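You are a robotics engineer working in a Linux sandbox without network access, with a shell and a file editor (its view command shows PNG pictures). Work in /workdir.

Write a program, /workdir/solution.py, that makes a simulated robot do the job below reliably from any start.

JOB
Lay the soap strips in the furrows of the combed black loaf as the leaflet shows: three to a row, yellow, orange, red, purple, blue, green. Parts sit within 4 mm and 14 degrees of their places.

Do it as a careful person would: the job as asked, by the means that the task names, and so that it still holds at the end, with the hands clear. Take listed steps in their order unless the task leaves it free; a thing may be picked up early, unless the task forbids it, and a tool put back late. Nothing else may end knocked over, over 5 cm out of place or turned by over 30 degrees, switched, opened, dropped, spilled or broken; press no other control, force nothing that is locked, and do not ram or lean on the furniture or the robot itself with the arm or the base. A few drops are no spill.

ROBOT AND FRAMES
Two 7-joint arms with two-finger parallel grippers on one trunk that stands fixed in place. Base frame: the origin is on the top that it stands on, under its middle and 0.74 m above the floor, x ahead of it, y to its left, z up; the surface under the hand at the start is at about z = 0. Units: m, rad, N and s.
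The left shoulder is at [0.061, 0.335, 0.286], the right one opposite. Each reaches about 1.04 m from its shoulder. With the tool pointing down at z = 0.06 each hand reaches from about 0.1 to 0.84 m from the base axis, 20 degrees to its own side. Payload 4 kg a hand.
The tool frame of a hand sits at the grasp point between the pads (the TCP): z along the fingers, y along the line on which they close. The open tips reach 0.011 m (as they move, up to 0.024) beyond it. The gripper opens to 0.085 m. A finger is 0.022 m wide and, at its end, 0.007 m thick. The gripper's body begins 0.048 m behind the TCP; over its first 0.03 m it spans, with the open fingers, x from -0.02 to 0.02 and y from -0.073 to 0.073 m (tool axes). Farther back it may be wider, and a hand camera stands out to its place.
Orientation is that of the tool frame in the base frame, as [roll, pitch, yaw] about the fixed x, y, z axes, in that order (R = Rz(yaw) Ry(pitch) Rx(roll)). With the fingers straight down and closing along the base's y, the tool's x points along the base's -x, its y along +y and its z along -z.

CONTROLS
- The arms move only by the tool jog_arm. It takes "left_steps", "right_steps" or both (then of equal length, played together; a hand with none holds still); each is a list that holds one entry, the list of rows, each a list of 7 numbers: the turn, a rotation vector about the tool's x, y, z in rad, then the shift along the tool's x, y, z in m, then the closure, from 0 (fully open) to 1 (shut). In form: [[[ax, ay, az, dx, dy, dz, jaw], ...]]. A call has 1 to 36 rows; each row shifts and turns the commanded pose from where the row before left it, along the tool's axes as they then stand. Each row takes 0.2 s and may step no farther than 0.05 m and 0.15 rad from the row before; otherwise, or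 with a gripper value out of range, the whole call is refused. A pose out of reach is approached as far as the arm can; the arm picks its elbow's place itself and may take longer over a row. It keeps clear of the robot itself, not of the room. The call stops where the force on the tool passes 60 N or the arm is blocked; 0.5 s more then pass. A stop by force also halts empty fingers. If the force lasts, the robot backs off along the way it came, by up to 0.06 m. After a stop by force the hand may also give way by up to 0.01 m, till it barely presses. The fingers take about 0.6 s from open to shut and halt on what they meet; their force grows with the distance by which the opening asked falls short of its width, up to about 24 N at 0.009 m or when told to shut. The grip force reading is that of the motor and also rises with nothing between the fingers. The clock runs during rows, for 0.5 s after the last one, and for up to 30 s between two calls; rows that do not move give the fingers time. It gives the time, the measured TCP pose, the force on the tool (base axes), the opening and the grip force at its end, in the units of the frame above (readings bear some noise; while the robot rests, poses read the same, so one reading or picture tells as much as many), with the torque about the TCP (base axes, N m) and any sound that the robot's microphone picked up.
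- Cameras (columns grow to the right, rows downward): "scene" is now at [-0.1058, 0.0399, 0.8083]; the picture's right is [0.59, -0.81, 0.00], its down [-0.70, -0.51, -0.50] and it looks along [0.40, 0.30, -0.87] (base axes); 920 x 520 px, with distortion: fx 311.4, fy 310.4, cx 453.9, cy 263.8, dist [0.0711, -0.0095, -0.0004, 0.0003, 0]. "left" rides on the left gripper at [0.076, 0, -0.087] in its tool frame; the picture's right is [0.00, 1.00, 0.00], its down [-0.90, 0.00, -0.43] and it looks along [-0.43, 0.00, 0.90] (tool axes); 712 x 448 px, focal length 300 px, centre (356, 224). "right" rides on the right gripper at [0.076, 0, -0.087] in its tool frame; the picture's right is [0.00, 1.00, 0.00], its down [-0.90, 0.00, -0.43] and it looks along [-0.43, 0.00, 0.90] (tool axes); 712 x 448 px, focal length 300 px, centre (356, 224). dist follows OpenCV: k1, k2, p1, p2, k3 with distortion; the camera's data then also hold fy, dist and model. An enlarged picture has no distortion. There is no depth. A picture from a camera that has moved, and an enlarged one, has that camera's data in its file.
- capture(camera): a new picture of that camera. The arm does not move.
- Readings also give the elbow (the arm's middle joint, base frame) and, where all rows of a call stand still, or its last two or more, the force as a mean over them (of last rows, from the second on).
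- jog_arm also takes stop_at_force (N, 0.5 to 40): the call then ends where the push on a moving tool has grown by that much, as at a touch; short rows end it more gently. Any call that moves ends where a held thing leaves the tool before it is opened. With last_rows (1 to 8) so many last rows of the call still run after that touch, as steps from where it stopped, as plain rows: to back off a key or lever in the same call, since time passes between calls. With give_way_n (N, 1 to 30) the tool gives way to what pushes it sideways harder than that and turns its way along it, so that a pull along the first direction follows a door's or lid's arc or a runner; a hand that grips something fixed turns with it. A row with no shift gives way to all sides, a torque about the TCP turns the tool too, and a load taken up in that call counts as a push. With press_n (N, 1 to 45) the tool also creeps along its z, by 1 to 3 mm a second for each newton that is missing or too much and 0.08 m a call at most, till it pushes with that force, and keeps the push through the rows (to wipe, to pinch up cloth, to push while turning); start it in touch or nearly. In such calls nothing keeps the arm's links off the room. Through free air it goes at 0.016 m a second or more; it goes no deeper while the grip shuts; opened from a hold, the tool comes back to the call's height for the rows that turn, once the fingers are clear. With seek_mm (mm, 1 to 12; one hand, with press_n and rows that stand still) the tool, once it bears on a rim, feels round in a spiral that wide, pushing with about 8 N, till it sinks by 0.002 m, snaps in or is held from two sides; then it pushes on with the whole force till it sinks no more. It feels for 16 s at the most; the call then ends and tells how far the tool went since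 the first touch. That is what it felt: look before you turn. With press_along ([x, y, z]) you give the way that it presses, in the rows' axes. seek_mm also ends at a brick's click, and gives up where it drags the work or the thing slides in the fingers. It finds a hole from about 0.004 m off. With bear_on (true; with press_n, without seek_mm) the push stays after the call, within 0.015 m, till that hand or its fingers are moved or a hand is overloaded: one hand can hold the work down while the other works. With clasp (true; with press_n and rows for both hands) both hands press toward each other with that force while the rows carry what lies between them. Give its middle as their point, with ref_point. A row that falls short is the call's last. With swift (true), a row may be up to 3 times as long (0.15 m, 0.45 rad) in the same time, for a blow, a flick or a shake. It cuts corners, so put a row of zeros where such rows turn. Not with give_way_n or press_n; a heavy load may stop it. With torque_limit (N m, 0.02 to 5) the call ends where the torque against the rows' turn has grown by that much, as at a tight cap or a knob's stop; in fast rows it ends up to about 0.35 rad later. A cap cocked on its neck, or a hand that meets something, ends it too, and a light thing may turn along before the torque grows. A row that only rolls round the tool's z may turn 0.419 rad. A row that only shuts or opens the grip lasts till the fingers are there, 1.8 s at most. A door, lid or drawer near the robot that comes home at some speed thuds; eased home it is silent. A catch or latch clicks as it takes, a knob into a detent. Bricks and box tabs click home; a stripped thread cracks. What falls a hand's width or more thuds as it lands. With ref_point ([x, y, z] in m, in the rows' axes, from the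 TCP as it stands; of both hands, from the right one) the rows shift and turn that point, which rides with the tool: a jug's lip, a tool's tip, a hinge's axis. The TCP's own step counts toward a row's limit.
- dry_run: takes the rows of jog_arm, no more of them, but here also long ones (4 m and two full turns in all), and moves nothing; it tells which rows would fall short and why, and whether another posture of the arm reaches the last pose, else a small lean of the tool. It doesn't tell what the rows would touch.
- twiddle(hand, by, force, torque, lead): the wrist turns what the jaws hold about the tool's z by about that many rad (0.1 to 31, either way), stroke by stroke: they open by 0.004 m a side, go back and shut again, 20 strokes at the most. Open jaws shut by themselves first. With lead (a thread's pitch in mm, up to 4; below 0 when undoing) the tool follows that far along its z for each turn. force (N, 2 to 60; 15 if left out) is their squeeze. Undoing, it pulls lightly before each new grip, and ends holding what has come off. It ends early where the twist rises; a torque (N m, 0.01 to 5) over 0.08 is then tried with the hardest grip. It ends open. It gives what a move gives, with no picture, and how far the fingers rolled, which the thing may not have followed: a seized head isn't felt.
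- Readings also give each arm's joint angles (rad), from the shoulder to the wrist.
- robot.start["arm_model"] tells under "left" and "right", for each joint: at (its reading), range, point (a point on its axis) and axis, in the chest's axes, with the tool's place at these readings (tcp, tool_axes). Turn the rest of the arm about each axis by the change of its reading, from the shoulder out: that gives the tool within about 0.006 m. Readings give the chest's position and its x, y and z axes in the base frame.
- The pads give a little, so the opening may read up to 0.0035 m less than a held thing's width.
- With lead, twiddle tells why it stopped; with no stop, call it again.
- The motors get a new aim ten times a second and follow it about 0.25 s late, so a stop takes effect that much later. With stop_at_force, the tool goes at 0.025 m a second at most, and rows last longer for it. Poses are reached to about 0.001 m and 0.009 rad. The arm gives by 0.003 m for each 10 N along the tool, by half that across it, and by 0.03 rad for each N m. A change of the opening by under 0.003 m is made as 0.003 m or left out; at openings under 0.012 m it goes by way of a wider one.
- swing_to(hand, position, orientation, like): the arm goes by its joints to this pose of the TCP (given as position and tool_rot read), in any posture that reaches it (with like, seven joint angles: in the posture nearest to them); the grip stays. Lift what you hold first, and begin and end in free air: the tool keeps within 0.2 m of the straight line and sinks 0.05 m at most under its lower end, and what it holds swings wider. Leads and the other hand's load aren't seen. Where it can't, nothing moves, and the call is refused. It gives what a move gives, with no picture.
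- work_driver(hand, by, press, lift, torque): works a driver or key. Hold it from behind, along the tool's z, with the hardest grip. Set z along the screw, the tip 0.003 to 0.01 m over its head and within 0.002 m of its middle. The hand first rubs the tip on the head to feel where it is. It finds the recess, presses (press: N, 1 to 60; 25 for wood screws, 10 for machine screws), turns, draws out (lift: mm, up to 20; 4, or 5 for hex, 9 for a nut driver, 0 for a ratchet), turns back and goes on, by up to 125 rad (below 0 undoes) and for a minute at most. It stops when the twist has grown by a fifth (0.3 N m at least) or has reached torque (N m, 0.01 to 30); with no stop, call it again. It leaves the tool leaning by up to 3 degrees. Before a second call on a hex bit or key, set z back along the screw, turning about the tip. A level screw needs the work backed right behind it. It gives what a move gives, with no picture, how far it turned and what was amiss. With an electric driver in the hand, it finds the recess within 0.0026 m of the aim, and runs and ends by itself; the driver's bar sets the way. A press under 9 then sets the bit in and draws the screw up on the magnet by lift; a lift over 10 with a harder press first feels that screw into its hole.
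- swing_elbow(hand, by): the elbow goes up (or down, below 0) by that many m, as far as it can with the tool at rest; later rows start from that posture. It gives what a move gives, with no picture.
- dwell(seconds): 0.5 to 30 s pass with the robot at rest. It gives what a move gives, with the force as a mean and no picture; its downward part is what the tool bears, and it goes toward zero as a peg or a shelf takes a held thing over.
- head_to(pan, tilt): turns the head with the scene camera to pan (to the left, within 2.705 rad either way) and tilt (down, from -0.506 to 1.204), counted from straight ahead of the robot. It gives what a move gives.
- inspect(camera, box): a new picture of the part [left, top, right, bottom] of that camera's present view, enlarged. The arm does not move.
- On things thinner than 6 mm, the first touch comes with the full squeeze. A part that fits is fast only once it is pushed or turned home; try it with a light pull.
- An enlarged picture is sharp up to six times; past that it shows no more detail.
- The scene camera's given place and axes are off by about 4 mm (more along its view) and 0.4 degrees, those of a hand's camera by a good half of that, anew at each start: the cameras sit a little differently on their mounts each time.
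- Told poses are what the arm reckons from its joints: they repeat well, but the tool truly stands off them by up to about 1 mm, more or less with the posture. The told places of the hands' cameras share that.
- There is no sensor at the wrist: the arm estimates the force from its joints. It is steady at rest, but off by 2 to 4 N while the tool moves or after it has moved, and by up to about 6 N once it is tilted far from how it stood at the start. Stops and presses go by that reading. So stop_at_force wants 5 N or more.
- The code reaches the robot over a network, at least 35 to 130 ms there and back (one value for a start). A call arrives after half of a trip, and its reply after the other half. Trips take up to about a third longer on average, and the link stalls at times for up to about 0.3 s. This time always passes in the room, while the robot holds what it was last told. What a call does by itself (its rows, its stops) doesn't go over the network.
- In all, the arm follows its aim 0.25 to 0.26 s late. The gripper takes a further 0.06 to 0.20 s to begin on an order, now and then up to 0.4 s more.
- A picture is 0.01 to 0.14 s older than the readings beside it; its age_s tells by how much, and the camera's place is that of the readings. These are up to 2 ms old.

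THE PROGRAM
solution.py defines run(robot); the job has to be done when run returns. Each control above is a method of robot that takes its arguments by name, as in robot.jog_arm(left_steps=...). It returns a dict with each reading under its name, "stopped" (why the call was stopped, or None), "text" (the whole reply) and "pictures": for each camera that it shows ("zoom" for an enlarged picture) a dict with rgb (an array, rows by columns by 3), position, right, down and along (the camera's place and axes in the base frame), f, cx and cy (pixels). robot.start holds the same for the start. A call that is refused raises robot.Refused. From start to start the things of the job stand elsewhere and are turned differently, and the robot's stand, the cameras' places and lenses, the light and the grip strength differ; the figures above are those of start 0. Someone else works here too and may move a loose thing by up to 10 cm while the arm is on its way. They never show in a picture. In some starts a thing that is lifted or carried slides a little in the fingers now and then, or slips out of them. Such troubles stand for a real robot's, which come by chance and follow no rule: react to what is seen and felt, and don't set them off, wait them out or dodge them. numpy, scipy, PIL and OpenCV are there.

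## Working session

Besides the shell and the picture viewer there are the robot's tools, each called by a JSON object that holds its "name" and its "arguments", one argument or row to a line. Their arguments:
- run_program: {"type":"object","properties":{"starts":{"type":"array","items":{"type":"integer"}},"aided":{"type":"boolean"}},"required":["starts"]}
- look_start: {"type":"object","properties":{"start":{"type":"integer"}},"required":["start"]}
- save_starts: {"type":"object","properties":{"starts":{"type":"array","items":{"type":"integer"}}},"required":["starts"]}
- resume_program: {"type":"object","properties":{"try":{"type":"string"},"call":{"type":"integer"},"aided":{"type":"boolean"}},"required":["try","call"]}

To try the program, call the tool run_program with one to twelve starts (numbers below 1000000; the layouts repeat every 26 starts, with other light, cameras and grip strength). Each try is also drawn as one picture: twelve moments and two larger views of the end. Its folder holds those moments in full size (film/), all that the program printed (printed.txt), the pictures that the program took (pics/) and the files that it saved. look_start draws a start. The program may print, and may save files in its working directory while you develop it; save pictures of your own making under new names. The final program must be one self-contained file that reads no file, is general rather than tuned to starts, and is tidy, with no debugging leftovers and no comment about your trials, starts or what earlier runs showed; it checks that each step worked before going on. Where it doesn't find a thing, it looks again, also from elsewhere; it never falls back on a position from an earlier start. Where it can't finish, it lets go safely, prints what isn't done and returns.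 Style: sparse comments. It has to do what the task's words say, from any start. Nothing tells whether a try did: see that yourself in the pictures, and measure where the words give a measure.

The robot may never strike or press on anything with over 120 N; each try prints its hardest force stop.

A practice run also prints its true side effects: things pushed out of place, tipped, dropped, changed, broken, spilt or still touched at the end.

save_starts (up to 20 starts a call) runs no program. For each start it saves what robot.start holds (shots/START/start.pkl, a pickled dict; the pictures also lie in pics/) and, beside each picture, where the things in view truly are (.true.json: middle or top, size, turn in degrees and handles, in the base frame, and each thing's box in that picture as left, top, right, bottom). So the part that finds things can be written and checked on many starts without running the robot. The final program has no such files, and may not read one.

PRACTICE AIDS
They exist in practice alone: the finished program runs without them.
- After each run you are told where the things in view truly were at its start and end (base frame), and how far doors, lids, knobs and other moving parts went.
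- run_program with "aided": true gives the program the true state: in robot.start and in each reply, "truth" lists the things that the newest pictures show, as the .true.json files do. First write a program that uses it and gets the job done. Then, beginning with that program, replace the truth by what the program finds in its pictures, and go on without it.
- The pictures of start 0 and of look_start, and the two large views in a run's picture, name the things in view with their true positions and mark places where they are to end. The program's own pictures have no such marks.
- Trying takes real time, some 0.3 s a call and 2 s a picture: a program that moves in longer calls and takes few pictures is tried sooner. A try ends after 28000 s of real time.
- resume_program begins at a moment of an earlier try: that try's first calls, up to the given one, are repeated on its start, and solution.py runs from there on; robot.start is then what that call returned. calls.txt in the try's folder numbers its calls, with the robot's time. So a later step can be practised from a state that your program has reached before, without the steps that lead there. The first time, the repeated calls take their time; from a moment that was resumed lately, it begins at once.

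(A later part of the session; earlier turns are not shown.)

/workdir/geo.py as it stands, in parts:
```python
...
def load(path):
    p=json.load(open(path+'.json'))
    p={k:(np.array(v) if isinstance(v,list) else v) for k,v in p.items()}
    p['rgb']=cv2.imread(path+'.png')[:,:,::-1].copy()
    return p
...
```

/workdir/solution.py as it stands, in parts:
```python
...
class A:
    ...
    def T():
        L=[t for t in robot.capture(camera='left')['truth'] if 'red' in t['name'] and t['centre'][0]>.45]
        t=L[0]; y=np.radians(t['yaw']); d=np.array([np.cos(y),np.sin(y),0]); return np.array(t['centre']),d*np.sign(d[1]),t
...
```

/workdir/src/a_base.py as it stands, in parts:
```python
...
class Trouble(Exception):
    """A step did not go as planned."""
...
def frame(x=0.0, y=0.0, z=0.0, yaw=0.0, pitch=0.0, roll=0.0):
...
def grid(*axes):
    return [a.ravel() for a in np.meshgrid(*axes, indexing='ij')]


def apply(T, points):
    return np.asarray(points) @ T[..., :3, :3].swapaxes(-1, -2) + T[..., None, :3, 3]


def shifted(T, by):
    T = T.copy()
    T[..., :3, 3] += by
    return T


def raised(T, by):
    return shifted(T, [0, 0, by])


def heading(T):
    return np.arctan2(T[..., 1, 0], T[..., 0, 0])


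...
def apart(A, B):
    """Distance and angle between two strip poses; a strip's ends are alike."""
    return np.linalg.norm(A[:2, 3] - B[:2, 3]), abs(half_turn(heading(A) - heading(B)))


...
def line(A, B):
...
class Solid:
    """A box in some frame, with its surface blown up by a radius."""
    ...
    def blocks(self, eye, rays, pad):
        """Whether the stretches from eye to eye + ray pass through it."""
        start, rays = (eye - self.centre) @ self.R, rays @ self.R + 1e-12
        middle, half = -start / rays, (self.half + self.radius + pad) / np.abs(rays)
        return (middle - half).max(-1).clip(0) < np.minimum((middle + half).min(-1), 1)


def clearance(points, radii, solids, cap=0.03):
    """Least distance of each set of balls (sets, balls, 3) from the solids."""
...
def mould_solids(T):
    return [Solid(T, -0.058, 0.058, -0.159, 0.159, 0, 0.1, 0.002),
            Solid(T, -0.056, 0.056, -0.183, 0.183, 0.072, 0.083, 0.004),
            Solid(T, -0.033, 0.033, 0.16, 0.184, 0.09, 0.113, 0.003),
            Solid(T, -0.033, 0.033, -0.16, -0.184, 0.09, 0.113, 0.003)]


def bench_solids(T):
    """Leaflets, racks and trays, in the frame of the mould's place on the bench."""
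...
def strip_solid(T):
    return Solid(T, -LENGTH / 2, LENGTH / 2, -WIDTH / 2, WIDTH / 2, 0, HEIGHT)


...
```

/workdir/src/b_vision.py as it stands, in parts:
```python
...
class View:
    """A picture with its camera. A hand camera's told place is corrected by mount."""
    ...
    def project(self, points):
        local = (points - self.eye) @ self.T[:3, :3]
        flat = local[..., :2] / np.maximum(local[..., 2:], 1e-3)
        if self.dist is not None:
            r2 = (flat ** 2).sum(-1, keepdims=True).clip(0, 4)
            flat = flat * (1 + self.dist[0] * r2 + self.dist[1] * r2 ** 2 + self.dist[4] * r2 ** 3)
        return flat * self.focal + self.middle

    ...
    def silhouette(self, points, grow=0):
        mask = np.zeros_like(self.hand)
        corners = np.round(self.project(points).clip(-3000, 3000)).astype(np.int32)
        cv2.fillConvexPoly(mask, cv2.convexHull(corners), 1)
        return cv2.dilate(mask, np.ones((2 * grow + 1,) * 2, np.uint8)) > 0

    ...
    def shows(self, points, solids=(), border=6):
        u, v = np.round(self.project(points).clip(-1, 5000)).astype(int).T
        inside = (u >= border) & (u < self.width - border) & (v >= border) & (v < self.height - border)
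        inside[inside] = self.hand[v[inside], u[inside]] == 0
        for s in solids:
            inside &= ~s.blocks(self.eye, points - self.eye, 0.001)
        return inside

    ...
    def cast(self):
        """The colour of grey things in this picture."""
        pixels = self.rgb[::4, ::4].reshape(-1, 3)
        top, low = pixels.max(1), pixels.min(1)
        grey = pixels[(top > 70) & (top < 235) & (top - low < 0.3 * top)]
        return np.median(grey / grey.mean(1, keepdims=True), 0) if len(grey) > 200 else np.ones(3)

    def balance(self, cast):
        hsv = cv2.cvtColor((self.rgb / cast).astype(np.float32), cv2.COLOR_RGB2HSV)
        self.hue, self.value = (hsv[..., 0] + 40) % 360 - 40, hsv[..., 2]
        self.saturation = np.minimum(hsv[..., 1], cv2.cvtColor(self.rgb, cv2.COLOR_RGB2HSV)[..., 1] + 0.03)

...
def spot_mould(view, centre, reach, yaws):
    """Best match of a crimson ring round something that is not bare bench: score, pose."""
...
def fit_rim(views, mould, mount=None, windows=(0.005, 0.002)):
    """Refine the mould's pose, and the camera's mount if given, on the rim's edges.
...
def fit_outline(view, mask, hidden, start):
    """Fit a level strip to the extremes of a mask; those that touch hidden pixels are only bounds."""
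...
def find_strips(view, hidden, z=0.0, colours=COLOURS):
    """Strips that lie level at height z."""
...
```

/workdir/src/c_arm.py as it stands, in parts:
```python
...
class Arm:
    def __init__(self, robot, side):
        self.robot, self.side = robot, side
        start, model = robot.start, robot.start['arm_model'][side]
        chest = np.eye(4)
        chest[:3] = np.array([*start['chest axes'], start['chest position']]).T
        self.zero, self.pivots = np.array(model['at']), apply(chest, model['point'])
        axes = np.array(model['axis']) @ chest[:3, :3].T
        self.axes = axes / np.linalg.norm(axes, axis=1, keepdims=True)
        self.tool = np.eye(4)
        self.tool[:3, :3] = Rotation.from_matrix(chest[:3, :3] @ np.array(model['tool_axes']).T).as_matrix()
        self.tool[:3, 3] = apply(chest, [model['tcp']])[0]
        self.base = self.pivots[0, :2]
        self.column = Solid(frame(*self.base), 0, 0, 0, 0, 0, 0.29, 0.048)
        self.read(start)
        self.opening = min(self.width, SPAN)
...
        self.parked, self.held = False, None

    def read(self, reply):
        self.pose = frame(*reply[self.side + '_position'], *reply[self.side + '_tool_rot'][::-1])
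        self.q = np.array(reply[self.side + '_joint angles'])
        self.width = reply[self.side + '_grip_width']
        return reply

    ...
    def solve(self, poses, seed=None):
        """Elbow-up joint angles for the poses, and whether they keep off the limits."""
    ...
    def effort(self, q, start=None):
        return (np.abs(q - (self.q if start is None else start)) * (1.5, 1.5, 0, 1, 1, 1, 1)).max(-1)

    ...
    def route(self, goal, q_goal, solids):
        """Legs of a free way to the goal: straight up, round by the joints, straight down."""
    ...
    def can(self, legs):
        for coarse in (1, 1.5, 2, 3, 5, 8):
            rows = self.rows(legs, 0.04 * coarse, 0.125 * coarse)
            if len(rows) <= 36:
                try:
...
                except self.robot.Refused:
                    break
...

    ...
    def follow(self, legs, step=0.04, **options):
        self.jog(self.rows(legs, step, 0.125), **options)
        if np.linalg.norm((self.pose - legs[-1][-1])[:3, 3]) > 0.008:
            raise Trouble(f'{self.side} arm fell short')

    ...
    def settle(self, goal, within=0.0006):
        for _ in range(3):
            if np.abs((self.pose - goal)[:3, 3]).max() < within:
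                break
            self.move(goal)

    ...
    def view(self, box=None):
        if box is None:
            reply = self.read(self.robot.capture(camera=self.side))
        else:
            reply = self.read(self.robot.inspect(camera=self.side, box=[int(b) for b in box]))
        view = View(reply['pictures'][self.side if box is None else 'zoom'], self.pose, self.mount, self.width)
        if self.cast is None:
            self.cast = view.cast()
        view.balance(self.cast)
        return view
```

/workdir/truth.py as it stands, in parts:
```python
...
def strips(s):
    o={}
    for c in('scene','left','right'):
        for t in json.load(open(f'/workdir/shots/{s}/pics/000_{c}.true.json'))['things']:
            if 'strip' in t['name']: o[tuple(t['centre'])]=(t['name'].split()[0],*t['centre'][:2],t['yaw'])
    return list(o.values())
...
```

```bash
cd /workdir
cd src; sed -i "s/return 'fall short' not in self.robot.dry_run(\*\*{self.side + '_steps': \[rows\]})\['text'\]/return 'fall short' not in self.robot.dry_run(**{self.side + '_steps': [rows]})['text']/" c_arm.py
cat > d_job.py <<'E'

# ---------------------------------------------------------------- the job

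def tool_at(tips):
    """Tool poses, fingers down, from frames at the fingertips."""
    return tips @ DOWN @ frame(z=-TIP)


def grip_table(offsets, pitches, rolls):
    """Grips in a strip's frame, the strip as it then sits in the tool, and what each costs."""
    offset, pitch, roll, flip = grid(offsets, deg(pitches), deg(rolls), (0, np.pi))
    z = np.maximum(GRIP_Z, 0.003 + 0.009 * np.sin(abs(pitch)) + (OPEN / 2 + 0.0076) * np.sin(abs(roll)))
    grips, level = (tool_at(frame(offset, 0, z, pitch=pitch, roll=r) @ frame(yaw=flip)) for r in (roll, 0))
    return grips, inv(level), 40 * abs(offset) + 3 * abs(pitch) + 6 * abs(roll)


UPRIGHT_GRIPS = grip_table((0, -0.012, 0.012, -0.023, 0.023), (0,), (0, -5, 5, -10, 10))
LEANING_GRIPS = grip_table((0, -0.016, 0.016, -0.032, 0.032), (-12, 12, -24, 24, -36, 36, -48, 48), (0, -8, 8))
PLAIN_GRIPS = grip_table((0,), (0,), (0,))
END_GRIPS = grip_table((0, -0.03, 0.03), (0, -24, 24, -42, 42), (0,))


class Strip:
    def __init__(self, colour):
        self.colour, self.pose, self.scale, self.whole = colour, None, np.inf, False
        self.stamp, self.checked, self.failures = -1, None, 0


class Job:
    def __init__(self, robot):
        self.robot = robot
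        self.arms = [Arm(robot, 'left'), Arm(robot, 'right')]
        self.mould = self.bench = None
        self.strips, self.laid, self.placers = [], {}, []
        self.cells = self.seen = None
        self.outlooks, self.pictures = {}, 0

    # -- the room

    def fixtures(self):
        solids = MAST + [arm.column for arm in self.arms]
        if self.mould is None:
            return solids + [Solid(frame(), 0.1, 1, -1.2, 1.2, 0, 0.12)]
        solids += mould_solids(self.mould) + bench_solids(self.bench)
        if self.laid:
            solids.append(Solid(self.mould, -0.043, 0.043, -0.146, 0.146, 0, FLOOR_Z + HEIGHT))
        return solids

    def solids(self, without=None):
        return self.fixtures() + [strip_solid(s.pose) for s in self.strips if s is not without]

    def seat(self, slot, mould=None):
        return (self.mould if mould is None else mould) @ frame(FURROWS[slot[0]], SEATS[slot[1]], FLOOR_Z, np.pi / 2)

    # -- getting about

    def travel(self, arm, goal, q, then=(), without=None):
        """Take a hand to the goal, if it can get there and on through the legs in then."""
        for other in self.arms:
            if other is not arm and not other.parked:
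                self.park(other)
        return self.go(arm, goal, q, then, without)

    def go(self, arm, goal, q, then=(), without=None):
        for legs in itertools.islice(arm.route(goal, q, self.solids(without)), 3):
            if arm.can(legs + list(then)):
                arm.follow(legs)
                return True
        return False

    def park(self, arm):
        side = np.sign(arm.base[1])
        x, z, yaw = grid((0.18, 0.26), (0.35, 0.42), deg(np.arange(0, 360, 30)))
        poses = frame(x, arm.base[1] + 0.36 * side, z, yaw) @ DOWN
        q, ok = arm.solve(poses)
        order = np.argsort(arm.effort(q) + 0.3 * abs(q[:, 6]) + 99 * ~ok)
        if not any(self.go(arm, poses[i], q[i]) for i in order[:4]):
            arm.move(raised(arm.pose, max(0, 0.36 - arm.pose[2, 3])))
            self.swing(arm, poses[order[0]], q[order[0]])
        arm.parked = True

    def swing(self, arm, pose, q):
        try:
            arm.read(self.robot.swing_to(
                hand=arm.side, position=pose[:3, 3].tolist(), like=q.tolist(),
                orientation=Rotation.from_matrix(pose[:3, :3]).as_euler('xyz').tolist()))
        except self.robot.Refused as refusal:
            raise Trouble(f'{arm.side} arm cannot swing: {refusal}')

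    def switch_cost(self, arm):
        return 2.0 * sum(not other.parked for other in self.arms if other is not arm)

    # -- the mould

    def find_mould(self):
        picture = self.robot.start['pictures']['scene']
        for pan in (0.0, 0.6, -0.6, 0.3, None):
            score, pose = spot_mould(View(picture), (0.42, 0.0), (0.22, 0.75), deg(np.arange(-30, 31, 2)))
            if score > 1.3:
                self.mould = self.bench = pose
                break
            if pan is None:
                raise Trouble('the loaf was not found')
            for arm in self.arms:
                if not arm.parked:
                    self.park(arm)
            self.robot.head_to(pan=pan, tilt=1.05)
            picture = self.robot.capture(camera='scene')['pictures']['scene']
        corners = np.stack([self.seat(slot) for slot in itertools.product((0, 5), (0, 2))])
        for arm in sorted(self.arms, key=lambda arm: np.linalg.norm(arm.base - pose[:2, 3])):
            ok = [arm.solve(tool_at(raised(corners @ turn, z)))[1] for turn in (np.eye(4), FLIP) for z in (0.01, 0.1)]
            if np.all(np.reshape(ok, (2, 2, 4)).all(1).any(0)):
                self.placers.append(arm)
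        if not self.placers:
            raise Trouble('the loaf is out of reach')
        views = self.calibrate(self.placers[0])
        self.bench = self.mould
        x, y = grid(np.arange(-0.45, 0.31, 0.03), np.arange(-0.57, 0.58, 0.03))
        cells = apply(self.bench, np.c_[x, y, np.full(len(x), 0.012)])
        free = clearance(cells[:, None], 0, self.fixtures()) > 0.008
        self.cells, self.seen = cells[free], np.zeros(free.sum(), bool)
        self.weights = np.where((np.hypot(x, y) < 0.42) & (x < 0.17) & (abs(y) < 0.37), 1, 0.1)[free]
        for view in views:
            self.take_stock(self.placers[0], view)

    def calibrate(self, arm):
        """Measure the mould and this hand's camera against each other, from several sides."""
        x, y, z, yaw = np.array([(0.0, 0.05, 0.26, -90), (-0.02, -0.08, 0.18, 90), (0.0, -0.05, 0.26, 90),
                                 (0.02, 0.08, 0.18, -90), (-0.04, 0.0, 0.24, 180), (0.04, 0.0, 0.3, 20)]).T
        poses = self.mould @ frame(x, y, z, deg(yaw)) @ DOWN
        q, ok = arm.solve(poses)
        order = [i for i in np.argsort(q[:, 6] * -np.sign(arm.q[6] or 1)) if ok[i]]
        views = [arm.view() for i in order if self.travel(arm, poses[i], q[i])]
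        if len(views) < 3:
            raise Trouble(f'the {arm.side} hand cannot look round the loaf')
        arm.cast = np.median([view.cast() for view in views], 0)
        widest = max(views, key=lambda view: view.shows(apply(self.mould, RIM_POINTS)).sum())
        _, rough = spot_mould(widest, self.mould[:2, 3], (0.025, 0.025), heading(self.mould) + deg(np.arange(-3, 4)))
        mould, mount, _, agree = fit_rim(views, rough, np.zeros(6), (0.007, 0.004, 0.002))
        if agree < 0.5:
            raise Trouble('the rim of the mould could not be measured')
        self.mould, arm.mount, arm.calibrated = mould, mount, True
        for view in views:
            view.balance(arm.cast)
        return views

    def check_mould(self, arm, view):
        """The mould's pose as this picture has it; it is looked for anew if it has gone."""
        mould, _, expected, agree = fit_rim([view], self.mould, windows=(0.004 if arm.calibrated else 0.007, 0.002))
        if expected > 50 and agree < 0.2:
            self.refind_mould(arm)
            raise Trouble('the mould was not where it had been')
        return mould

    def refind_mould(self, arm):
        arm.move(raised(arm.pose, max(0, 0.24 - arm.pose[2, 3])))
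        for arm in [arm] if arm.held is not None else self.placers:
            for z, yaw in ((0.33, 180), (0.33, 90), (0.33, -90), (0.33, 20)):
                pose = self.mould @ frame(z=z, yaw=deg(yaw)) @ frame(0.04) @ DOWN
                (q,), (ok,) = arm.solve(pose[None])
                if not (ok and self.travel(arm, pose, q)):
                    continue
                view = arm.view()
                _, rough = spot_mould(view, self.mould[:2, 3], (0.12, 0.12), heading(self.mould) + deg(np.arange(-40, 41, 2)))
                mould, _, expected, agree = fit_rim([view], rough)
                if expected > 100 and agree > 0.6:
                    self.mould, self.outlooks = mould, {}
                    return

    # -- the strips on the bench

    def observe(self, arm):
        view = arm.view()
        self.check_mould(arm, view)
        self.take_stock(arm, view)

    def take_stock(self, arm, view):
        self.pictures += 1
        fixtures = self.fixtures()
        hidden = view.hidden(fixtures, HEIGHT / 2)
        self.seen |= view.shows(self.cells, fixtures, 20) & (np.linalg.norm(self.cells - view.eye, axis=1) < 0.55)
        for fit in sorted(find_strips(view, hidden), key=lambda fit: -fit.shown):
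            known = [s for s in self.strips if s.colour == fit.colour and apart(s.pose, fit.pose)[0] < 0.025]
            strip = min(known, key=lambda s: apart(s.pose, fit.pose)[0]) if known else Strip(fit.colour)
            if strip.stamp == self.pictures:
                continue
            if not known:
                self.strips.append(strip)
            strip.stamp = self.pictures
            changed = known and fit.whole and (np.array(apart(strip.pose, fit.pose)) > (0.008, 0.1)).any()
            close = fit.whole and fit.scale < 0.0011
            if changed or close or (fit.whole, -fit.scale) >= (strip.whole, -strip.scale):
                turned = known and np.cos(heading(strip.pose) - heading(fit.pose)) < 0
                strip.pose = fit.pose @ FLIP if turned else fit.pose
                strip.scale, strip.whole, strip.checked = fit.scale, fit.whole, arm if close else None
        for strip in list(self.strips):
            spine = apply(strip.pose, SPINE)
            if strip.stamp != self.pictures and view.shows(spine).all() and np.linalg.norm(spine[5] - view.eye) < 0.5:
                if not (view.silhouette(apply(strip.pose, SHAPE), 3) & hidden).any():
                    self.strips.remove(strip)

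    def outlook(self, arm, points, spacing, heights):
        """Tool poses round some points, and which of the points the camera would see from each."""
        low, high = points[:, :2].min(0) - 0.1, points[:, :2].max(0) + 0.1
        x, y, z, yaw, pitch = grid(np.arange(low[0], high[0], spacing), np.arange(low[1], high[1], spacing),
                                   heights, deg(np.arange(0, 360, 45)) + heading(self.bench), deg((0, 25, -20)))
        poses = frame(x, y, z, yaw, pitch) @ DOWN @ frame(*-CAMERA[:3, 3])
        local = apply(inv(poses @ CAMERA), points)
        a, b, c = local.transpose(2, 0, 1)
        span = np.linalg.norm(local, axis=-1)
        shown = (abs(a) < c) & (b > -0.64 * c) & (b < 0.06 * c) & (span < np.minimum(0.53, 1.6 * z[:, None]))
        keep = np.flatnonzero(shown.any(1) & (np.hypot(x - arm.base[0], y - arm.base[1]) < 0.85))
        q, ok = arm.solve(poses[keep])
        keep, q = keep[ok], q[ok]
        i, j = np.nonzero(shown[keep])
        eyes = np.c_[x, y, z][keep][i]
        for s in self.fixtures():
            clear = ~s.blocks(eyes, points[j] - eyes, 0.006)
            i, j, eyes = i[clear], j[clear], eyes[clear]
        shown = np.zeros((len(keep), len(points)), bool)
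        shown[i, j] = True
        return SimpleNamespace(arm=arm, poses=poses[keep], q=q, shown=shown, span=span[keep].mean(1))

    def look_from_best(self, outlooks, merits):
        """Look from the best viewpoint that can be reached; those tried are struck off."""
        merit, which, index = (np.concatenate(part) for part in zip(
            *[(m, np.full(len(m), k), np.arange(len(m))) for k, m in enumerate(merits)]))
        refusals = 0
        for n in np.argsort(-merit)[:150]:
            o, i = outlooks[which[n]], index[n]
            if merit[n] <= 0 or refusals > 10:
                break
            o.shown[i] = False
            if o.arm.room(o.poses[i, None], self.solids(), max(o.arm.opening, OPEN), q=o.q[i, None])[0] > 0.025:
                o.arm.opening = OPEN
                if self.travel(o.arm, o.poses[i], o.q[i]):
                    self.observe(o.arm)
                    return True
                refusals += 1
        return False

    def look_at(self, strip, arms):
        points = apply(strip.pose, SHAPE[[0, 8, 16, 24, 4, 12, 20, 28]])
        outlooks = [self.outlook(arm, points, 0.045, (0.2, 0.27)) for arm in arms]
        jitter = np.random.default_rng(self.pictures)
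        return self.look_from_best(outlooks, [
            o.shown.all(1) / (o.arm.effort(o.q) + 15 * o.span + self.switch_cost(o.arm)
                              + min(strip.failures, 3) * jitter.random(len(o.q))) for o in outlooks])

    def missing(self, colour):
        row = list(COLOURS).index(colour)
        return 3 - sum(slot[0] == row for slot in self.laid) - sum(s.colour == colour for s in self.strips)

    def survey(self, enough):
        """Look over what has not been seen of the bench until enough() holds."""
        for _ in range(16):
            if enough():
                break
            for arm in self.arms:
                if arm not in self.outlooks:
                    self.outlooks[arm] = self.outlook(arm, self.cells, 0.1, (0.28, 0.38))
            outlooks = list(self.outlooks.values())
            gains = [o.shown @ (self.weights * ~self.seen) for o in outlooks]
            if not self.look_from_best(outlooks, [(gain > 0.25) * gain / (2 + o.arm.effort(o.q) + self.switch_cost(o.arm))
                                                  for o, gain in zip(outlooks, gains)]):
                break
        return enough()

    # -- choosing what to do

    def grips(self, pose, arms, table, solids, margin=MARGIN):
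        """Grips of a table that fit a strip at this pose, cheapest first."""
        options = []
        for arm in arms:
            poses = pose @ table[0]
            q, ok = arm.solve(poses)
            which = np.flatnonzero(ok)
            room = arm.room(poses[which], solids, OPEN, q=q[which]) if len(which) else []
            for i, gap in zip(which, room):
                if gap >= margin:
                    cost = table[2][i] + 200 * max(0, 0.014 - gap) + 0.5 * arm.effort(q[i]) + self.switch_cost(arm)
                    options.append(SimpleNamespace(arm=arm, grip=table[0][i], held=table[1][i], q=q[i], gap=gap,
                                                   cost=cost + 3 * max(0, abs(q[i, 6]) - 2.5) + 3 * max(0, 0.4 - q[i, 5])))
        return sorted(options, key=lambda option: option.cost)

    def way_out(self, option, pose, solids):
        """Find the straight way by which the hand comes to a grip and leaves with the strip."""
        arm, at = option.arm, pose @ option.grip
        lying = clearance(apply(pose, SPINE)[None], WIDTH / 2, solids)[0]
        back = -at[:3, 2]
        for away in (back, np.array([0, 0, 1.0]), (back + [0, 0, 1]) / 2):
            hover = shifted(at, 0.09 * away)
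            (q,), (ok,) = arm.solve(hover[None])
            way = line(at, hover)[::3]
            if (ok and abs(q - option.q).max() < 1 and arm.room(way, solids, OPEN).min() >= MARGIN
                    and clearance(apply(way @ inv(option.grip), SPINE), WIDTH / 2, solids).min() >= min(0.003, lying - 0.0005)):
                option.away, option.hover, option.q_hover = 0.09 * away, hover, q
                return True
        return False

    def options(self, strip, lay=True):
        """Workable grips on a strip, cheapest first; those marked direct can lay it at once."""
        solids = self.solids(without=strip)
        for arms, table in ((self.arms, UPRIGHT_GRIPS), (self.arms, LEANING_GRIPS)):
            options = self.grips(strip.pose, arms, table, solids)
            for option in options:
                option.strip, option.direct = strip, lay and table is UPRIGHT_GRIPS and option.arm in self.placers
                option.cost += 6 * (not option.direct) + 2 * strip.failures
            for option in sorted(options, key=lambda option: option.cost)[:60]:
                if self.way_out(option, strip.pose, solids):
                    yield option

    def can_grip(self, pose, arms, table, solids, margin):
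        return any(self.way_out(option, pose, solids) for option in self.grips(pose, arms, table, solids, margin)[:6])

    # -- handling a strip

    def approach(self, arm, strip, hover):
        """At the hover pose: whether the strip has just been seen closely, and lies as planned."""
        planned = strip.pose
        self.observe(arm)
        if strip not in self.strips or (np.array(apart(planned, strip.pose)) > (0.006, 0.09)).any():
            return False
        if strip.checked is not arm:
            strip.failures += 1
            self.look_at(strip, [arm])
            return False
        return True

    def needs_look(self, arm, strip, hover):
        eye = (hover @ CAMERA)[:3, 3]
        rays = apply(strip.pose, SHAPE) - eye
        return strip.checked is not arm and any(s.blocks(eye, rays, 0.005).any() for s in self.fixtures())

    def lower(self, arm, goal, away, guarded):
        """Go down a straight way, feeling for contact over the last part."""
        near = shifted(goal, away * min(1, guarded / away[2]))
        if guarded < away[2]:
            arm.move(near)
        arm.move(goal, 0.01, stop_at_force=10)

    def pick(self, strip, lay=True):
        """Take up a strip. Returns the grip used, or None if things have to be planned anew."""
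        for option in itertools.islice(self.options(strip, lay), 14):
            arm = option.arm
            if self.needs_look(arm, strip, option.hover):
                strip.failures += not self.look_at(strip, [arm]) or strip.checked is not arm
                return None
            arm.opening = OPEN
            if self.travel(arm, option.hover, option.q_hover, [line(option.hover, strip.pose @ option.grip)]):
                break
        else:
            self.drag(strip)
            return None
        if not self.approach(arm, strip, option.hover):
            return None
        goal, solids = strip.pose @ option.grip, self.solids(without=strip)
        gap = arm.room(line(goal, shifted(goal, option.away))[::3], solids, OPEN).min()
        if gap < MARGIN - 0.001:
            return None
        for other in self.strips:
            other.checked = None
        if gap < 0.012:
            arm.move(shifted(goal, option.away))
        self.lower(arm, goal, option.away, 0.02 if gap > 0.012 else 0.07)
        arm.settle(goal, 0.0008)
        arm.grip(0.0)
        if not 0.0105 < arm.width < 0.017:
            raise Trouble(f'the fingers closed to {arm.width:.4f} m on a {strip.colour} strip')
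        self.strips.remove(strip)
        option.width, option.origin = arm.width, strip.pose
        arm.held = option.held
        view = arm.view()
        if option.direct:
            arm.held = self.in_hand(arm, view, strip.colour, raised(arm.pose @ arm.held, -(arm.pose @ arm.held)[2, 3]), True)
        arm.move(shifted(arm.pose, option.away))
        return option

    def in_hand(self, arm, view, colour, expected, both_ends):
        """The held strip's pose in the tool frame, taking it to be level at the expected height."""
        region = view.silhouette(apply(expected, SHAPE), 30)
        hidden = np.zeros_like(region)
        if not both_ends:
            hidden[int(view.project(apply(arm.pose, [(0.014, 0, TIP)]))[0, 1]):] = True
        mask = view.mask(colour) & region & ~hidden
        _, labels = cv2.connectedComponents(mask.astype(np.uint8))
        core = view.silhouette(apply(expected, SPINE[1:-1])) & mask
        mask = np.isin(labels, labels[core])
        if not core.any() or mask.sum() < 300:
            raise Trouble(f'the {colour} strip is not between the fingers')
        arm.fit = fit = fit_outline(view, mask, hidden, expected)
        return inv(arm.pose) @ fit.pose

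    def release(self, arm, opening, away):
        arm.held = None
        arm.grip(opening)
        arm.move(shifted(arm.pose, away))

    def lay(self, option, slot):
        """Carry the held strip to its seat. Returns False if it has to be gripped anew."""
        arm, colour = option.arm, option.strip.colour
        depth = arm.held[2, 3] - TIP
        tips = FLOOR_Z + HEIGHT + 0.0011 if slot[0] else RIM_Z + 0.0025

        def over_seat(mould, turn):
            strip = self.seat(slot, mould) @ turn
            aim = strip @ inv(arm.held)
            return tool_at(frame(*aim[:2, 3], tips, heading(aim @ DOWN)))

        goals = np.stack([over_seat(self.mould, turn) for turn in (np.eye(4), FLIP)])
        q, ok = arm.solve(raised(goals, 0.035))
        for i in np.argsort(arm.effort(q)):
            if ok[i] and self.travel(arm, raised(goals[i], 0.035), q[i], [line(raised(goals[i], 0.035), goals[i])]):
                turn = (np.eye(4), FLIP)[i]
                break
        else:
            return False
        first = arm.held
        for last in (False, True):
            view = arm.view()
            mould = self.check_mould(arm, view)
            arm.held = self.in_hand(arm, view, colour, arm.pose @ first, False)
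            if abs(arm.held - first)[0, 3] > 0.0012 or abs(arm.width - option.width) > 0.001:
                arm.held = first
                arm.move(raised(arm.pose, 0.05))
                return False
            goal = over_seat(mould, turn)
            if not last:
                arm.move(goal, 0.012)
            arm.settle(goal, 0.0005)
        self.release(arm, LOOSE, [0, 0, 0.085])
        self.laid[slot] = colour
        view = arm.view()
        self.judge(view, self.check_mould(arm, view), slot)
        return True

    def judge(self, view, mould, slot):
        seat = self.seat(slot, mould)
        hidden = view.hand > 0
        for other in self.laid:
            if other != slot and other[0] == slot[0]:
                hidden |= view.silhouette(apply(self.seat(other, mould), SHAPE), 1)
        region = view.silhouette(apply(seat, SHAPE * (1.05, 1.5, 1)))
        mask = view.mask(self.laid[slot]) & region & ~hidden
        if mask.sum() < 100:
            return None
        fit = fit_outline(view, mask, hidden | ~region, seat)
        fit.offset = inv(seat) @ fit.pose
        return fit

    def set_down(self, option, keep_clear=()):
        """Put the held strip on a free spot from which it can be laid."""
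        arm, solids = option.arm, self.solids() + list(keep_clear)
        inner = self.cells[self.seen & (self.weights == 1)]
        cell, yaw = grid(np.arange(len(inner)), deg(np.arange(0, 360, 30)))
        spots = frame(*inner[cell, :2].T, 0, yaw)
        spots = spots[clearance(apply(spots, SPINE), 0, solids) > 0.027]
        unseen = self.cells[~self.seen]
        spots = spots[[np.linalg.norm(unseen - T[:3, 3], axis=1).min(initial=1) > 0.05 for T in spots]]
        grip = inv(arm.held)
        q, ok = arm.solve(spots @ grip)
        cost = 0.5 * arm.effort(q) + 3 * np.linalg.norm(spots[:, :2, 3] - self.mould[:2, 3], axis=1)
        tried = 0
        for i in np.flatnonzero(ok)[np.argsort(cost[ok])]:
            way = SimpleNamespace(arm=arm, grip=grip, q=q[i])
            if (arm.room(spots[i, None] @ grip, solids, OPEN, q=q[i, None])[0] < 0.01 or not self.way_out(way, spots[i], solids)
                    or not any(abs(o.q[6]) < 2.6 and o.q[5] > 0.4 for o in self.grips(spots[i], self.placers, PLAIN_GRIPS, solids, 0.014))):
                continue
            goal = raised(spots[i] @ grip, 0.001)
            if self.travel(arm, way.hover, way.q_hover, [line(way.hover, goal)]):
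                self.lower(arm, goal, way.away, 0.015)
                self.release(arm, OPEN, way.away)
                self.observe(arm)
                return
            tried += 1
            if tried > 10:
                break
        raise Trouble('there is no free spot to put a strip down')

    def drags(self, strip):
        """Straight drags, fingertips on the strip, to where it can be gripped; the best first."""
        fixtures, others = self.fixtures(), [s for s in self.strips if s is not strip]
        along = np.add.outer((90, -90), (0, -2, 2, -4.5, 4.5, -8, 8)).ravel()
        angles = np.r_[heading(self.bench) + deg(np.r_[along, np.arange(0, 360, 30)]), heading(strip.pose) + np.array([0, np.pi])]
        steps = np.arange(0, 0.3, 0.02)
        yaw, lean, at, aside = grid(deg(np.arange(0, 360, 30)) + heading(self.bench), deg((0, -4, 4, 8)), (0, -0.022, 0.022), (0, -0.005, 0.005))
        touch = apply(strip.pose, np.c_[at, aside, np.full(len(at), HEIGHT - 0.003)])
        hands = tool_at(frame(*touch.T, yaw, lean))
        room = self.arms[0].room(hands, fixtures, 0.0)
        bother = 3 * abs(lean) + 15 * abs(at) + 100 * abs(aside)
        hands, bother = hands[room > MARGIN], bother[room > MARGIN]
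        plans = []
        for angle in angles:
            moves = steps[:, None] * [np.cos(angle), np.sin(angle), 0]
            poses = shifted(np.tile(strip.pose, (len(steps), 1, 1)), moves)
            spines = apply(poses, SPINE)
            free = clearance(spines, WIDTH / 2, fixtures)
            alive, least = np.arange(len(hands)), np.full(len(hands), 0.03)
            for k, move in enumerate(moves):
                if free[k] < min(0.004, free[0] - 0.0005) or not len(alive):
                    break
                least[alive] = np.minimum(least[alive], self.arms[0].room(shifted(hands[alive], move), fixtures, 0.0))
                alive = alive[least[alive] > MARGIN]
                if k and len(alive):
                    blockers = [s for s in others if clearance(spines[:k + 1], WIDTH / 2, [strip_solid(s.pose)]).min() < 0.012]
                    costs = bother[alive] + 300 * np.maximum(0, 0.012 - least[alive])
                    plans.append(SimpleNamespace(move=move, goal=poses[k], blockers=blockers, hands=hands[alive[np.argsort(costs)]],
                                                 cost=8 * steps[k] + 4 * len(blockers) + costs.min(),
                                                 lane=[strip_solid(T) for T in poses[:k + 1]]))
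        for plan in sorted(plans, key=lambda plan: plan.cost):
            solids = fixtures + [strip_solid(s.pose) for s in others if s not in plan.blockers]
            if not self.can_grip(plan.goal, self.arms, END_GRIPS, solids, 0.009):
                continue
            for arm in sorted(self.arms, key=lambda arm: (not arm.calibrated, self.switch_cost(arm))):
                stops = [plan.hands, shifted(plan.hands, plan.move), raised(plan.hands, 0.13), raised(shifted(plan.hands, plan.move), 0.13)]
                q, ok = (np.stack(part) for part in zip(*map(arm.solve, stops)))
                for i in np.flatnonzero(ok.all(0) & (np.ptp(q, axis=0).max(1) < 1.5))[:3]:
                    down, up = line(stops[2][i], stops[0][i]), line(stops[1][i], stops[3][i])
                    if arm.room(np.concatenate([down, up])[::3], solids, 0.0).min() > MARGIN:
                        yield SimpleNamespace(**vars(plan), arm=arm, q=q[2, i], legs=[down, line(down[-1], up[0]), up])

    def drag(self, strip):
        """Draw a strip out of a spot that is too tight for the fingers."""
        for plan in itertools.islice(self.drags(strip), 12):
            arm = plan.arm
            if plan.blockers:
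                option = self.pick(plan.blockers[0], lay=False)
                if option:
                    self.set_down(option, plan.lane)
                return
            if strip.checked is not arm:
                strip.failures += not self.look_at(strip, [arm]) or strip.checked is not arm
                return
            arm.opening = 0.0
            if self.travel(arm, plan.legs[0][0], plan.q, plan.legs):
                break
        else:
            strip.failures += 1
            raise Trouble(f'a {strip.colour} strip lies out of reach')
        planned = strip.pose
        self.observe(arm)
        if strip not in self.strips or apart(planned, strip.pose)[0] > 0.003:
            return
        touch = plan.legs[0][-1]
        self.lower(arm, raised(touch, 0.007), np.array([0, 0, 0.123]), 0.09)
        arm.follow([line(arm.pose, touch), *plan.legs[1:2]], 0.003)
        strip.pose, strip.checked, strip.whole = plan.goal, None, False
        arm.move(plan.legs[2][-1], 0.02)
        self.observe(arm)

    # -- the whole job

    def recover(self):
        """After trouble: open an empty or failed hand and draw it back."""
        for arm in self.arms:
            if arm.parked:
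                continue
            try:
                if arm.width < 0.005 or arm.pose[2, 3] < 0.06:
                    arm.held = None
                if arm.held is None:
                    arm.grip(OPEN)
                if arm.pose[2, 3] < 0.17:
                    arm.move(shifted(arm.pose, -0.09 * arm.pose[:3, 2]), 0.015)
                if arm.held is not None:
                    self.set_down(SimpleNamespace(arm=arm))
                else:
                    self.observe(arm)
            except Trouble as trouble:
                print(trouble)

    def search(self, colour):
        def enough():
            return any(s.colour == colour for s in self.strips)
        if not self.survey(enough):
            self.seen[:], self.outlooks = False, {}
            self.survey(enough)
        return enough()

    def free_all(self):
        for _ in range(12):
            stuck = [s for s in self.strips if s.failures < 4 and not any(self.options(s))]
            if not stuck:
                break
            try:
                self.drag(stuck[0])
            except Trouble as trouble:
                print(trouble)
                self.recover()

    def fill(self, slot):
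        colour = list(COLOURS)[slot[0]]
        for _ in range(24):
            if slot in self.laid:
                return
            try:
                if not self.search(colour):
                    return
                strip = min((s for s in self.strips if s.colour == colour),
                            key=lambda s: next((o.cost for o in self.options(s)), 20 + 2 * s.failures))
                best = next(self.options(strip), None)
                if best and best.direct and not best.arm.calibrated:
                    self.calibrate(best.arm)
                option = self.pick(strip)
                if option and not (option.direct and option.arm.calibrated and self.lay(option, slot)):
                    self.set_down(option)
            except Trouble as trouble:
                print(trouble)
                self.recover()

    def work(self):
        self.find_mould()
        self.survey(lambda: all(self.missing(colour) <= 0 for colour in COLOURS))
        self.free_all()
        for slot in itertools.product(range(6), range(3)):
            self.fill(slot)


def run(robot):
    job = Job(robot)
    try:
        job.work()
    except Trouble as trouble:
        print(trouble)
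        job.recover()
    for arm in job.arms:
        if not arm.parked:
            job.park(arm)
    for slot in itertools.product(range(6), range(3)):
        if slot not in job.laid:
            print(f'not done: {list(COLOURS)[slot[0]]} strip {slot[1] + 1} is not in its furrow')
E
sed -i "s/self.mount, self.cast, self.mould = np.zeros(6), None, None/self.mount, self.cast, self.calibrated = np.zeros(6), None, False/" c_arm.py
cd ..; cat > build.py <<'E'
import sys
s=''.join(open(f'/workdir/src/{n}.py').read() for n in('a_base','b_vision','c_arm','d_job'))
if __name__=='__main__':
    for extra in sys.argv[1:]: s+='\n\n'+open(f'/workdir/src/{extra}.py').read()
    open('/workdir/solution.py','w').write(s)
E
cat > tp.py <<'E'
# offline planner check on true layouts
import pickle,time,truth,build,sys
exec(build.s)
def setup(s):
    S=pickle.load(open(f'shots/{s}/start.pkl','rb')); job=Job(SimpleNamespace(start=S))
    job.mould=job.bench=frame(*truth.mould(s))
    corners=np.stack([job.seat(slot) for slot in itertools.product((0,5),(0,2))])
    for arm in job.arms:
        ok=[arm.solve(tool_at(raised(corners@turn,z)))[1] for turn in(np.eye(4),FLIP) for z in(.01,.1)]
        if np.all(np.reshape(ok,(2,2,4)).all(1).any(0)): job.placers.append(arm)
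    job.arms[0].calibrated=True
    for c,x,y,a in truth.strips(s):
        t=Strip(c); t.pose=frame(x,y,0,deg(a)); job.strips.append(t)
    return job
if __name__=='__main__':
  for s in map(int,sys.argv[1:]):
    job=setup(s); t0=time.time(); out=[]
    for t in job.strips:
        o=next(job.options(t),None); rel=np.round((inv(job.mould)@t.pose)[:2,3],3)
        if o is None:
            t1=time.time(); p=next(job.drags(t),None)
            out.append(f'\n   STUCK {t.colour} {rel} {np.degrees(heading(t.pose)):.0f} '+(f'drag {p.arm.side} {np.round(p.move[:2],3)} blockers {len(p.blockers)} cost {p.cost:.1f} {time.time()-t1:.1f}s' if p else 'NONE')+'\n  ')
        else: out.append(o.arm.side[0]+('' if o.direct else '*')+(f'({o.gap*1000:.0f})' if o.gap<.009 else '')+('' if abs(o.grip[0,2])<.01 else f'p{np.degrees(np.arcsin(o.grip[0,2])):.0f}'))
    print(s,len(job.placers),f'{time.time()-t0:.1f}s',*out)
E
export OMP_NUM_THREADS=1; python tp.py $(seq 0 12) > /tmp/a.txt & python tp.py $(seq 13 25) > /tmp/b.txt; wait; cat /tmp/a.txt /tmp/b.txt
```

```text
0 1 8.1s l l l l*p36 r* r* r* l(9) 
   STUCK red [ 0.101 -0.057] -67 NONE
   l l l(7) r* l l l
1 2 0.6s r(5) r l l r l*p48 l r r(7) r l(5) r(4) r l r l
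2 2 2.0s r r 
   STUCK yellow [-0.009  0.229] -12 drag left [-0.02  0.  ] blockers 0 cost 0.6 1.3s
   r r l*p48 r r r*p24 r*p-12 l l r l l l
3 1 2.6s l l l r* l l r* l 
   STUCK purple [0.118 0.117] -90 NONE
   l l*p-48 l l r*p-12 l r*
4 1 0.6s l l l*(5)p-47 r*(9) l r* l r*(4) l l l l*(4)p-12 l l l l
5 1 0.4s l l l l(9) l l l l r* l r* r* l r* l r*
6 2 3.2s r(4) r r r(9) r l(6) l r 
   STUCK red [ 0.112 -0.076] -86 NONE
   r l r(5) r(7) r r l
7 1 2.2s l l 
   STUCK yellow [0.018 0.219] -3 drag left [-0.04  0.  ] blockers 1 cost 4.5 1.5s
   l r*(7)p12 r*(8)p47 l l r*(5)p-24 l l l*p24 l r* l l
8 2 5.0s l r r l l l(4) l r l r r r r l 
   STUCK blue [ 0.002 -0.335] 1 drag left [0.   0.02] blockers 0 cost 0.2 4.5s
   l
9 1 4.3s l(8) l l l l(5) 
   STUCK orange [ 0.105 -0.007] 100 drag left [-0.014  0.179] blockers 1 cost 8.2 3.7s
   r*p24 l*p-24 r* l l r*(9) l r* l r*
10 1 0.6s r*p12 l l l*p24 r* l l l*(4)p36 r* l l r* l l r* l
11 2 0.7s l*p24 r r*p24 r l r*(7)p-48 l r l(6) r r r r r l*(8)p47 l
12 1 2.5s r* l 
   STUCK yellow [-0.01   0.236] 3 drag left [0.08 0.  ] blockers 0 cost 1.3 2.1s
   r* l l r* l(7) l l l l(8) l l l r*
13 1 0.6s r* l l(4) l r*(5)p-12 l l l l r* r* l l l(8) r* r*
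14 2 13.7s r 
   STUCK yellow [-0.147  0.299] 1 drag right [ 0.   -0.02] blockers 1 cost 4.2 8.6s
   l r r l r 
   STUCK red [0.098 0.04 ] 77 drag left [-0.017 -0.219] blockers 1 cost 8.2 4.4s
   l r(4) r r l l*p48 r l
15 1 14.6s r*(4) l 
   STUCK orange [-0.142  0.144] -9 drag right [0.   0.02] blockers 0 cost 0.2 7.0s
   r* l*p36 l r*(5)p-12 l l l l 
   STUCK blue [-0.14   0.109] 0 drag right [-0.06  0.  ] blockers 0 cost 0.5 7.0s
   l l l l
16 1 1.6s l(5) l(5) 
   STUCK yellow [0.008 0.224] 1 drag left [-0.06  0.  ] blockers 0 cost 0.7 1.0s
   l r*p47 r* l r*p-24 r* l l r* l l l l
17 2 2.1s r r r r r r r r l 
   STUCK purple [-0.001  0.231] 171 drag left [-0.04  0.  ] blockers 0 cost 0.7 1.6s
   l r r r r l
18 1 2.2s l(7) 
   STUCK yellow [0.039 0.214] 1 drag left [0.   0.06] blockers 1 cost 5.0 1.7s
   r* l l r*p12 l l l l l r* l(4) l l l
19 2 0.5s r r r r r l l r r l l*(8)p-24 r l*(7)p12 l l l
20 2 0.5s r(7) r l(6) r r l*p48 l r l r l r r l l r(6)
21 1 4.7s l l l l r*(4) l l l l*(5)p-24 
   STUCK purple [0.091 0.054] 92 drag left [0.   0.14] blockers 1 cost 7.0 4.1s
   l l*p-24 l r* l l
22 1 1.3s r*(5) l 
   STUCK yellow [0.027 0.215] -6 drag left [0.04 0.  ] blockers 0 cost 0.7 0.9s
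   l l l l r* l l r*(5) r* l l l l
23 1 2.6s l l*p12 l l r*(6) l l l r* l*(4)p-12 
   STUCK purple [0.1   0.186] -102 drag left [-0.04   0.069] blockers 0 cost 3.8 2.0s
   r* l l*p36 l l
24 1 1.8s l l 
   STUCK yellow [-0.012  0.212] -2 drag left [0.069 0.04 ] blockers 0 cost 1.4 1.3s
   r* l(8) r*p36 l(5) r*(7) l l l r* r*(7) l(8) l l
25 2 1.9s r(5) r l r r l 
   STUCK red [ 0.059 -0.22 ] 8 drag left [-0.08  0.  ] blockers 0 cost 0.8 1.5s
   r l l(5) l(4) r(5) r l r l
```

```bash
cd /workdir && ls && cat build.py && wc -l src/*
```

```text
build.py
col.py
geo.py
kin.py
lay.py
meas.py
mont.py
mould.pkl
mv.py
ov.py
pics
runs
shots
solution.py
src
start0
t.py
tp.py
truth.py
tv.py
v
import sys
s=''.join(open(f'/workdir/src/{n}.py').read() for n in('a_base','b_vision','c_arm','d_job'))
if __name__=='__main__':
    for extra in sys.argv[1:]: s+='\n\n'+open(f'/workdir/src/{extra}.py').read()
    open('/workdir/solution.py','w').write(s)
  206 src/a_base.py
  233 src/b_vision.py
  166 src/c_arm.py
  631 src/d_job.py
 1236 total
```

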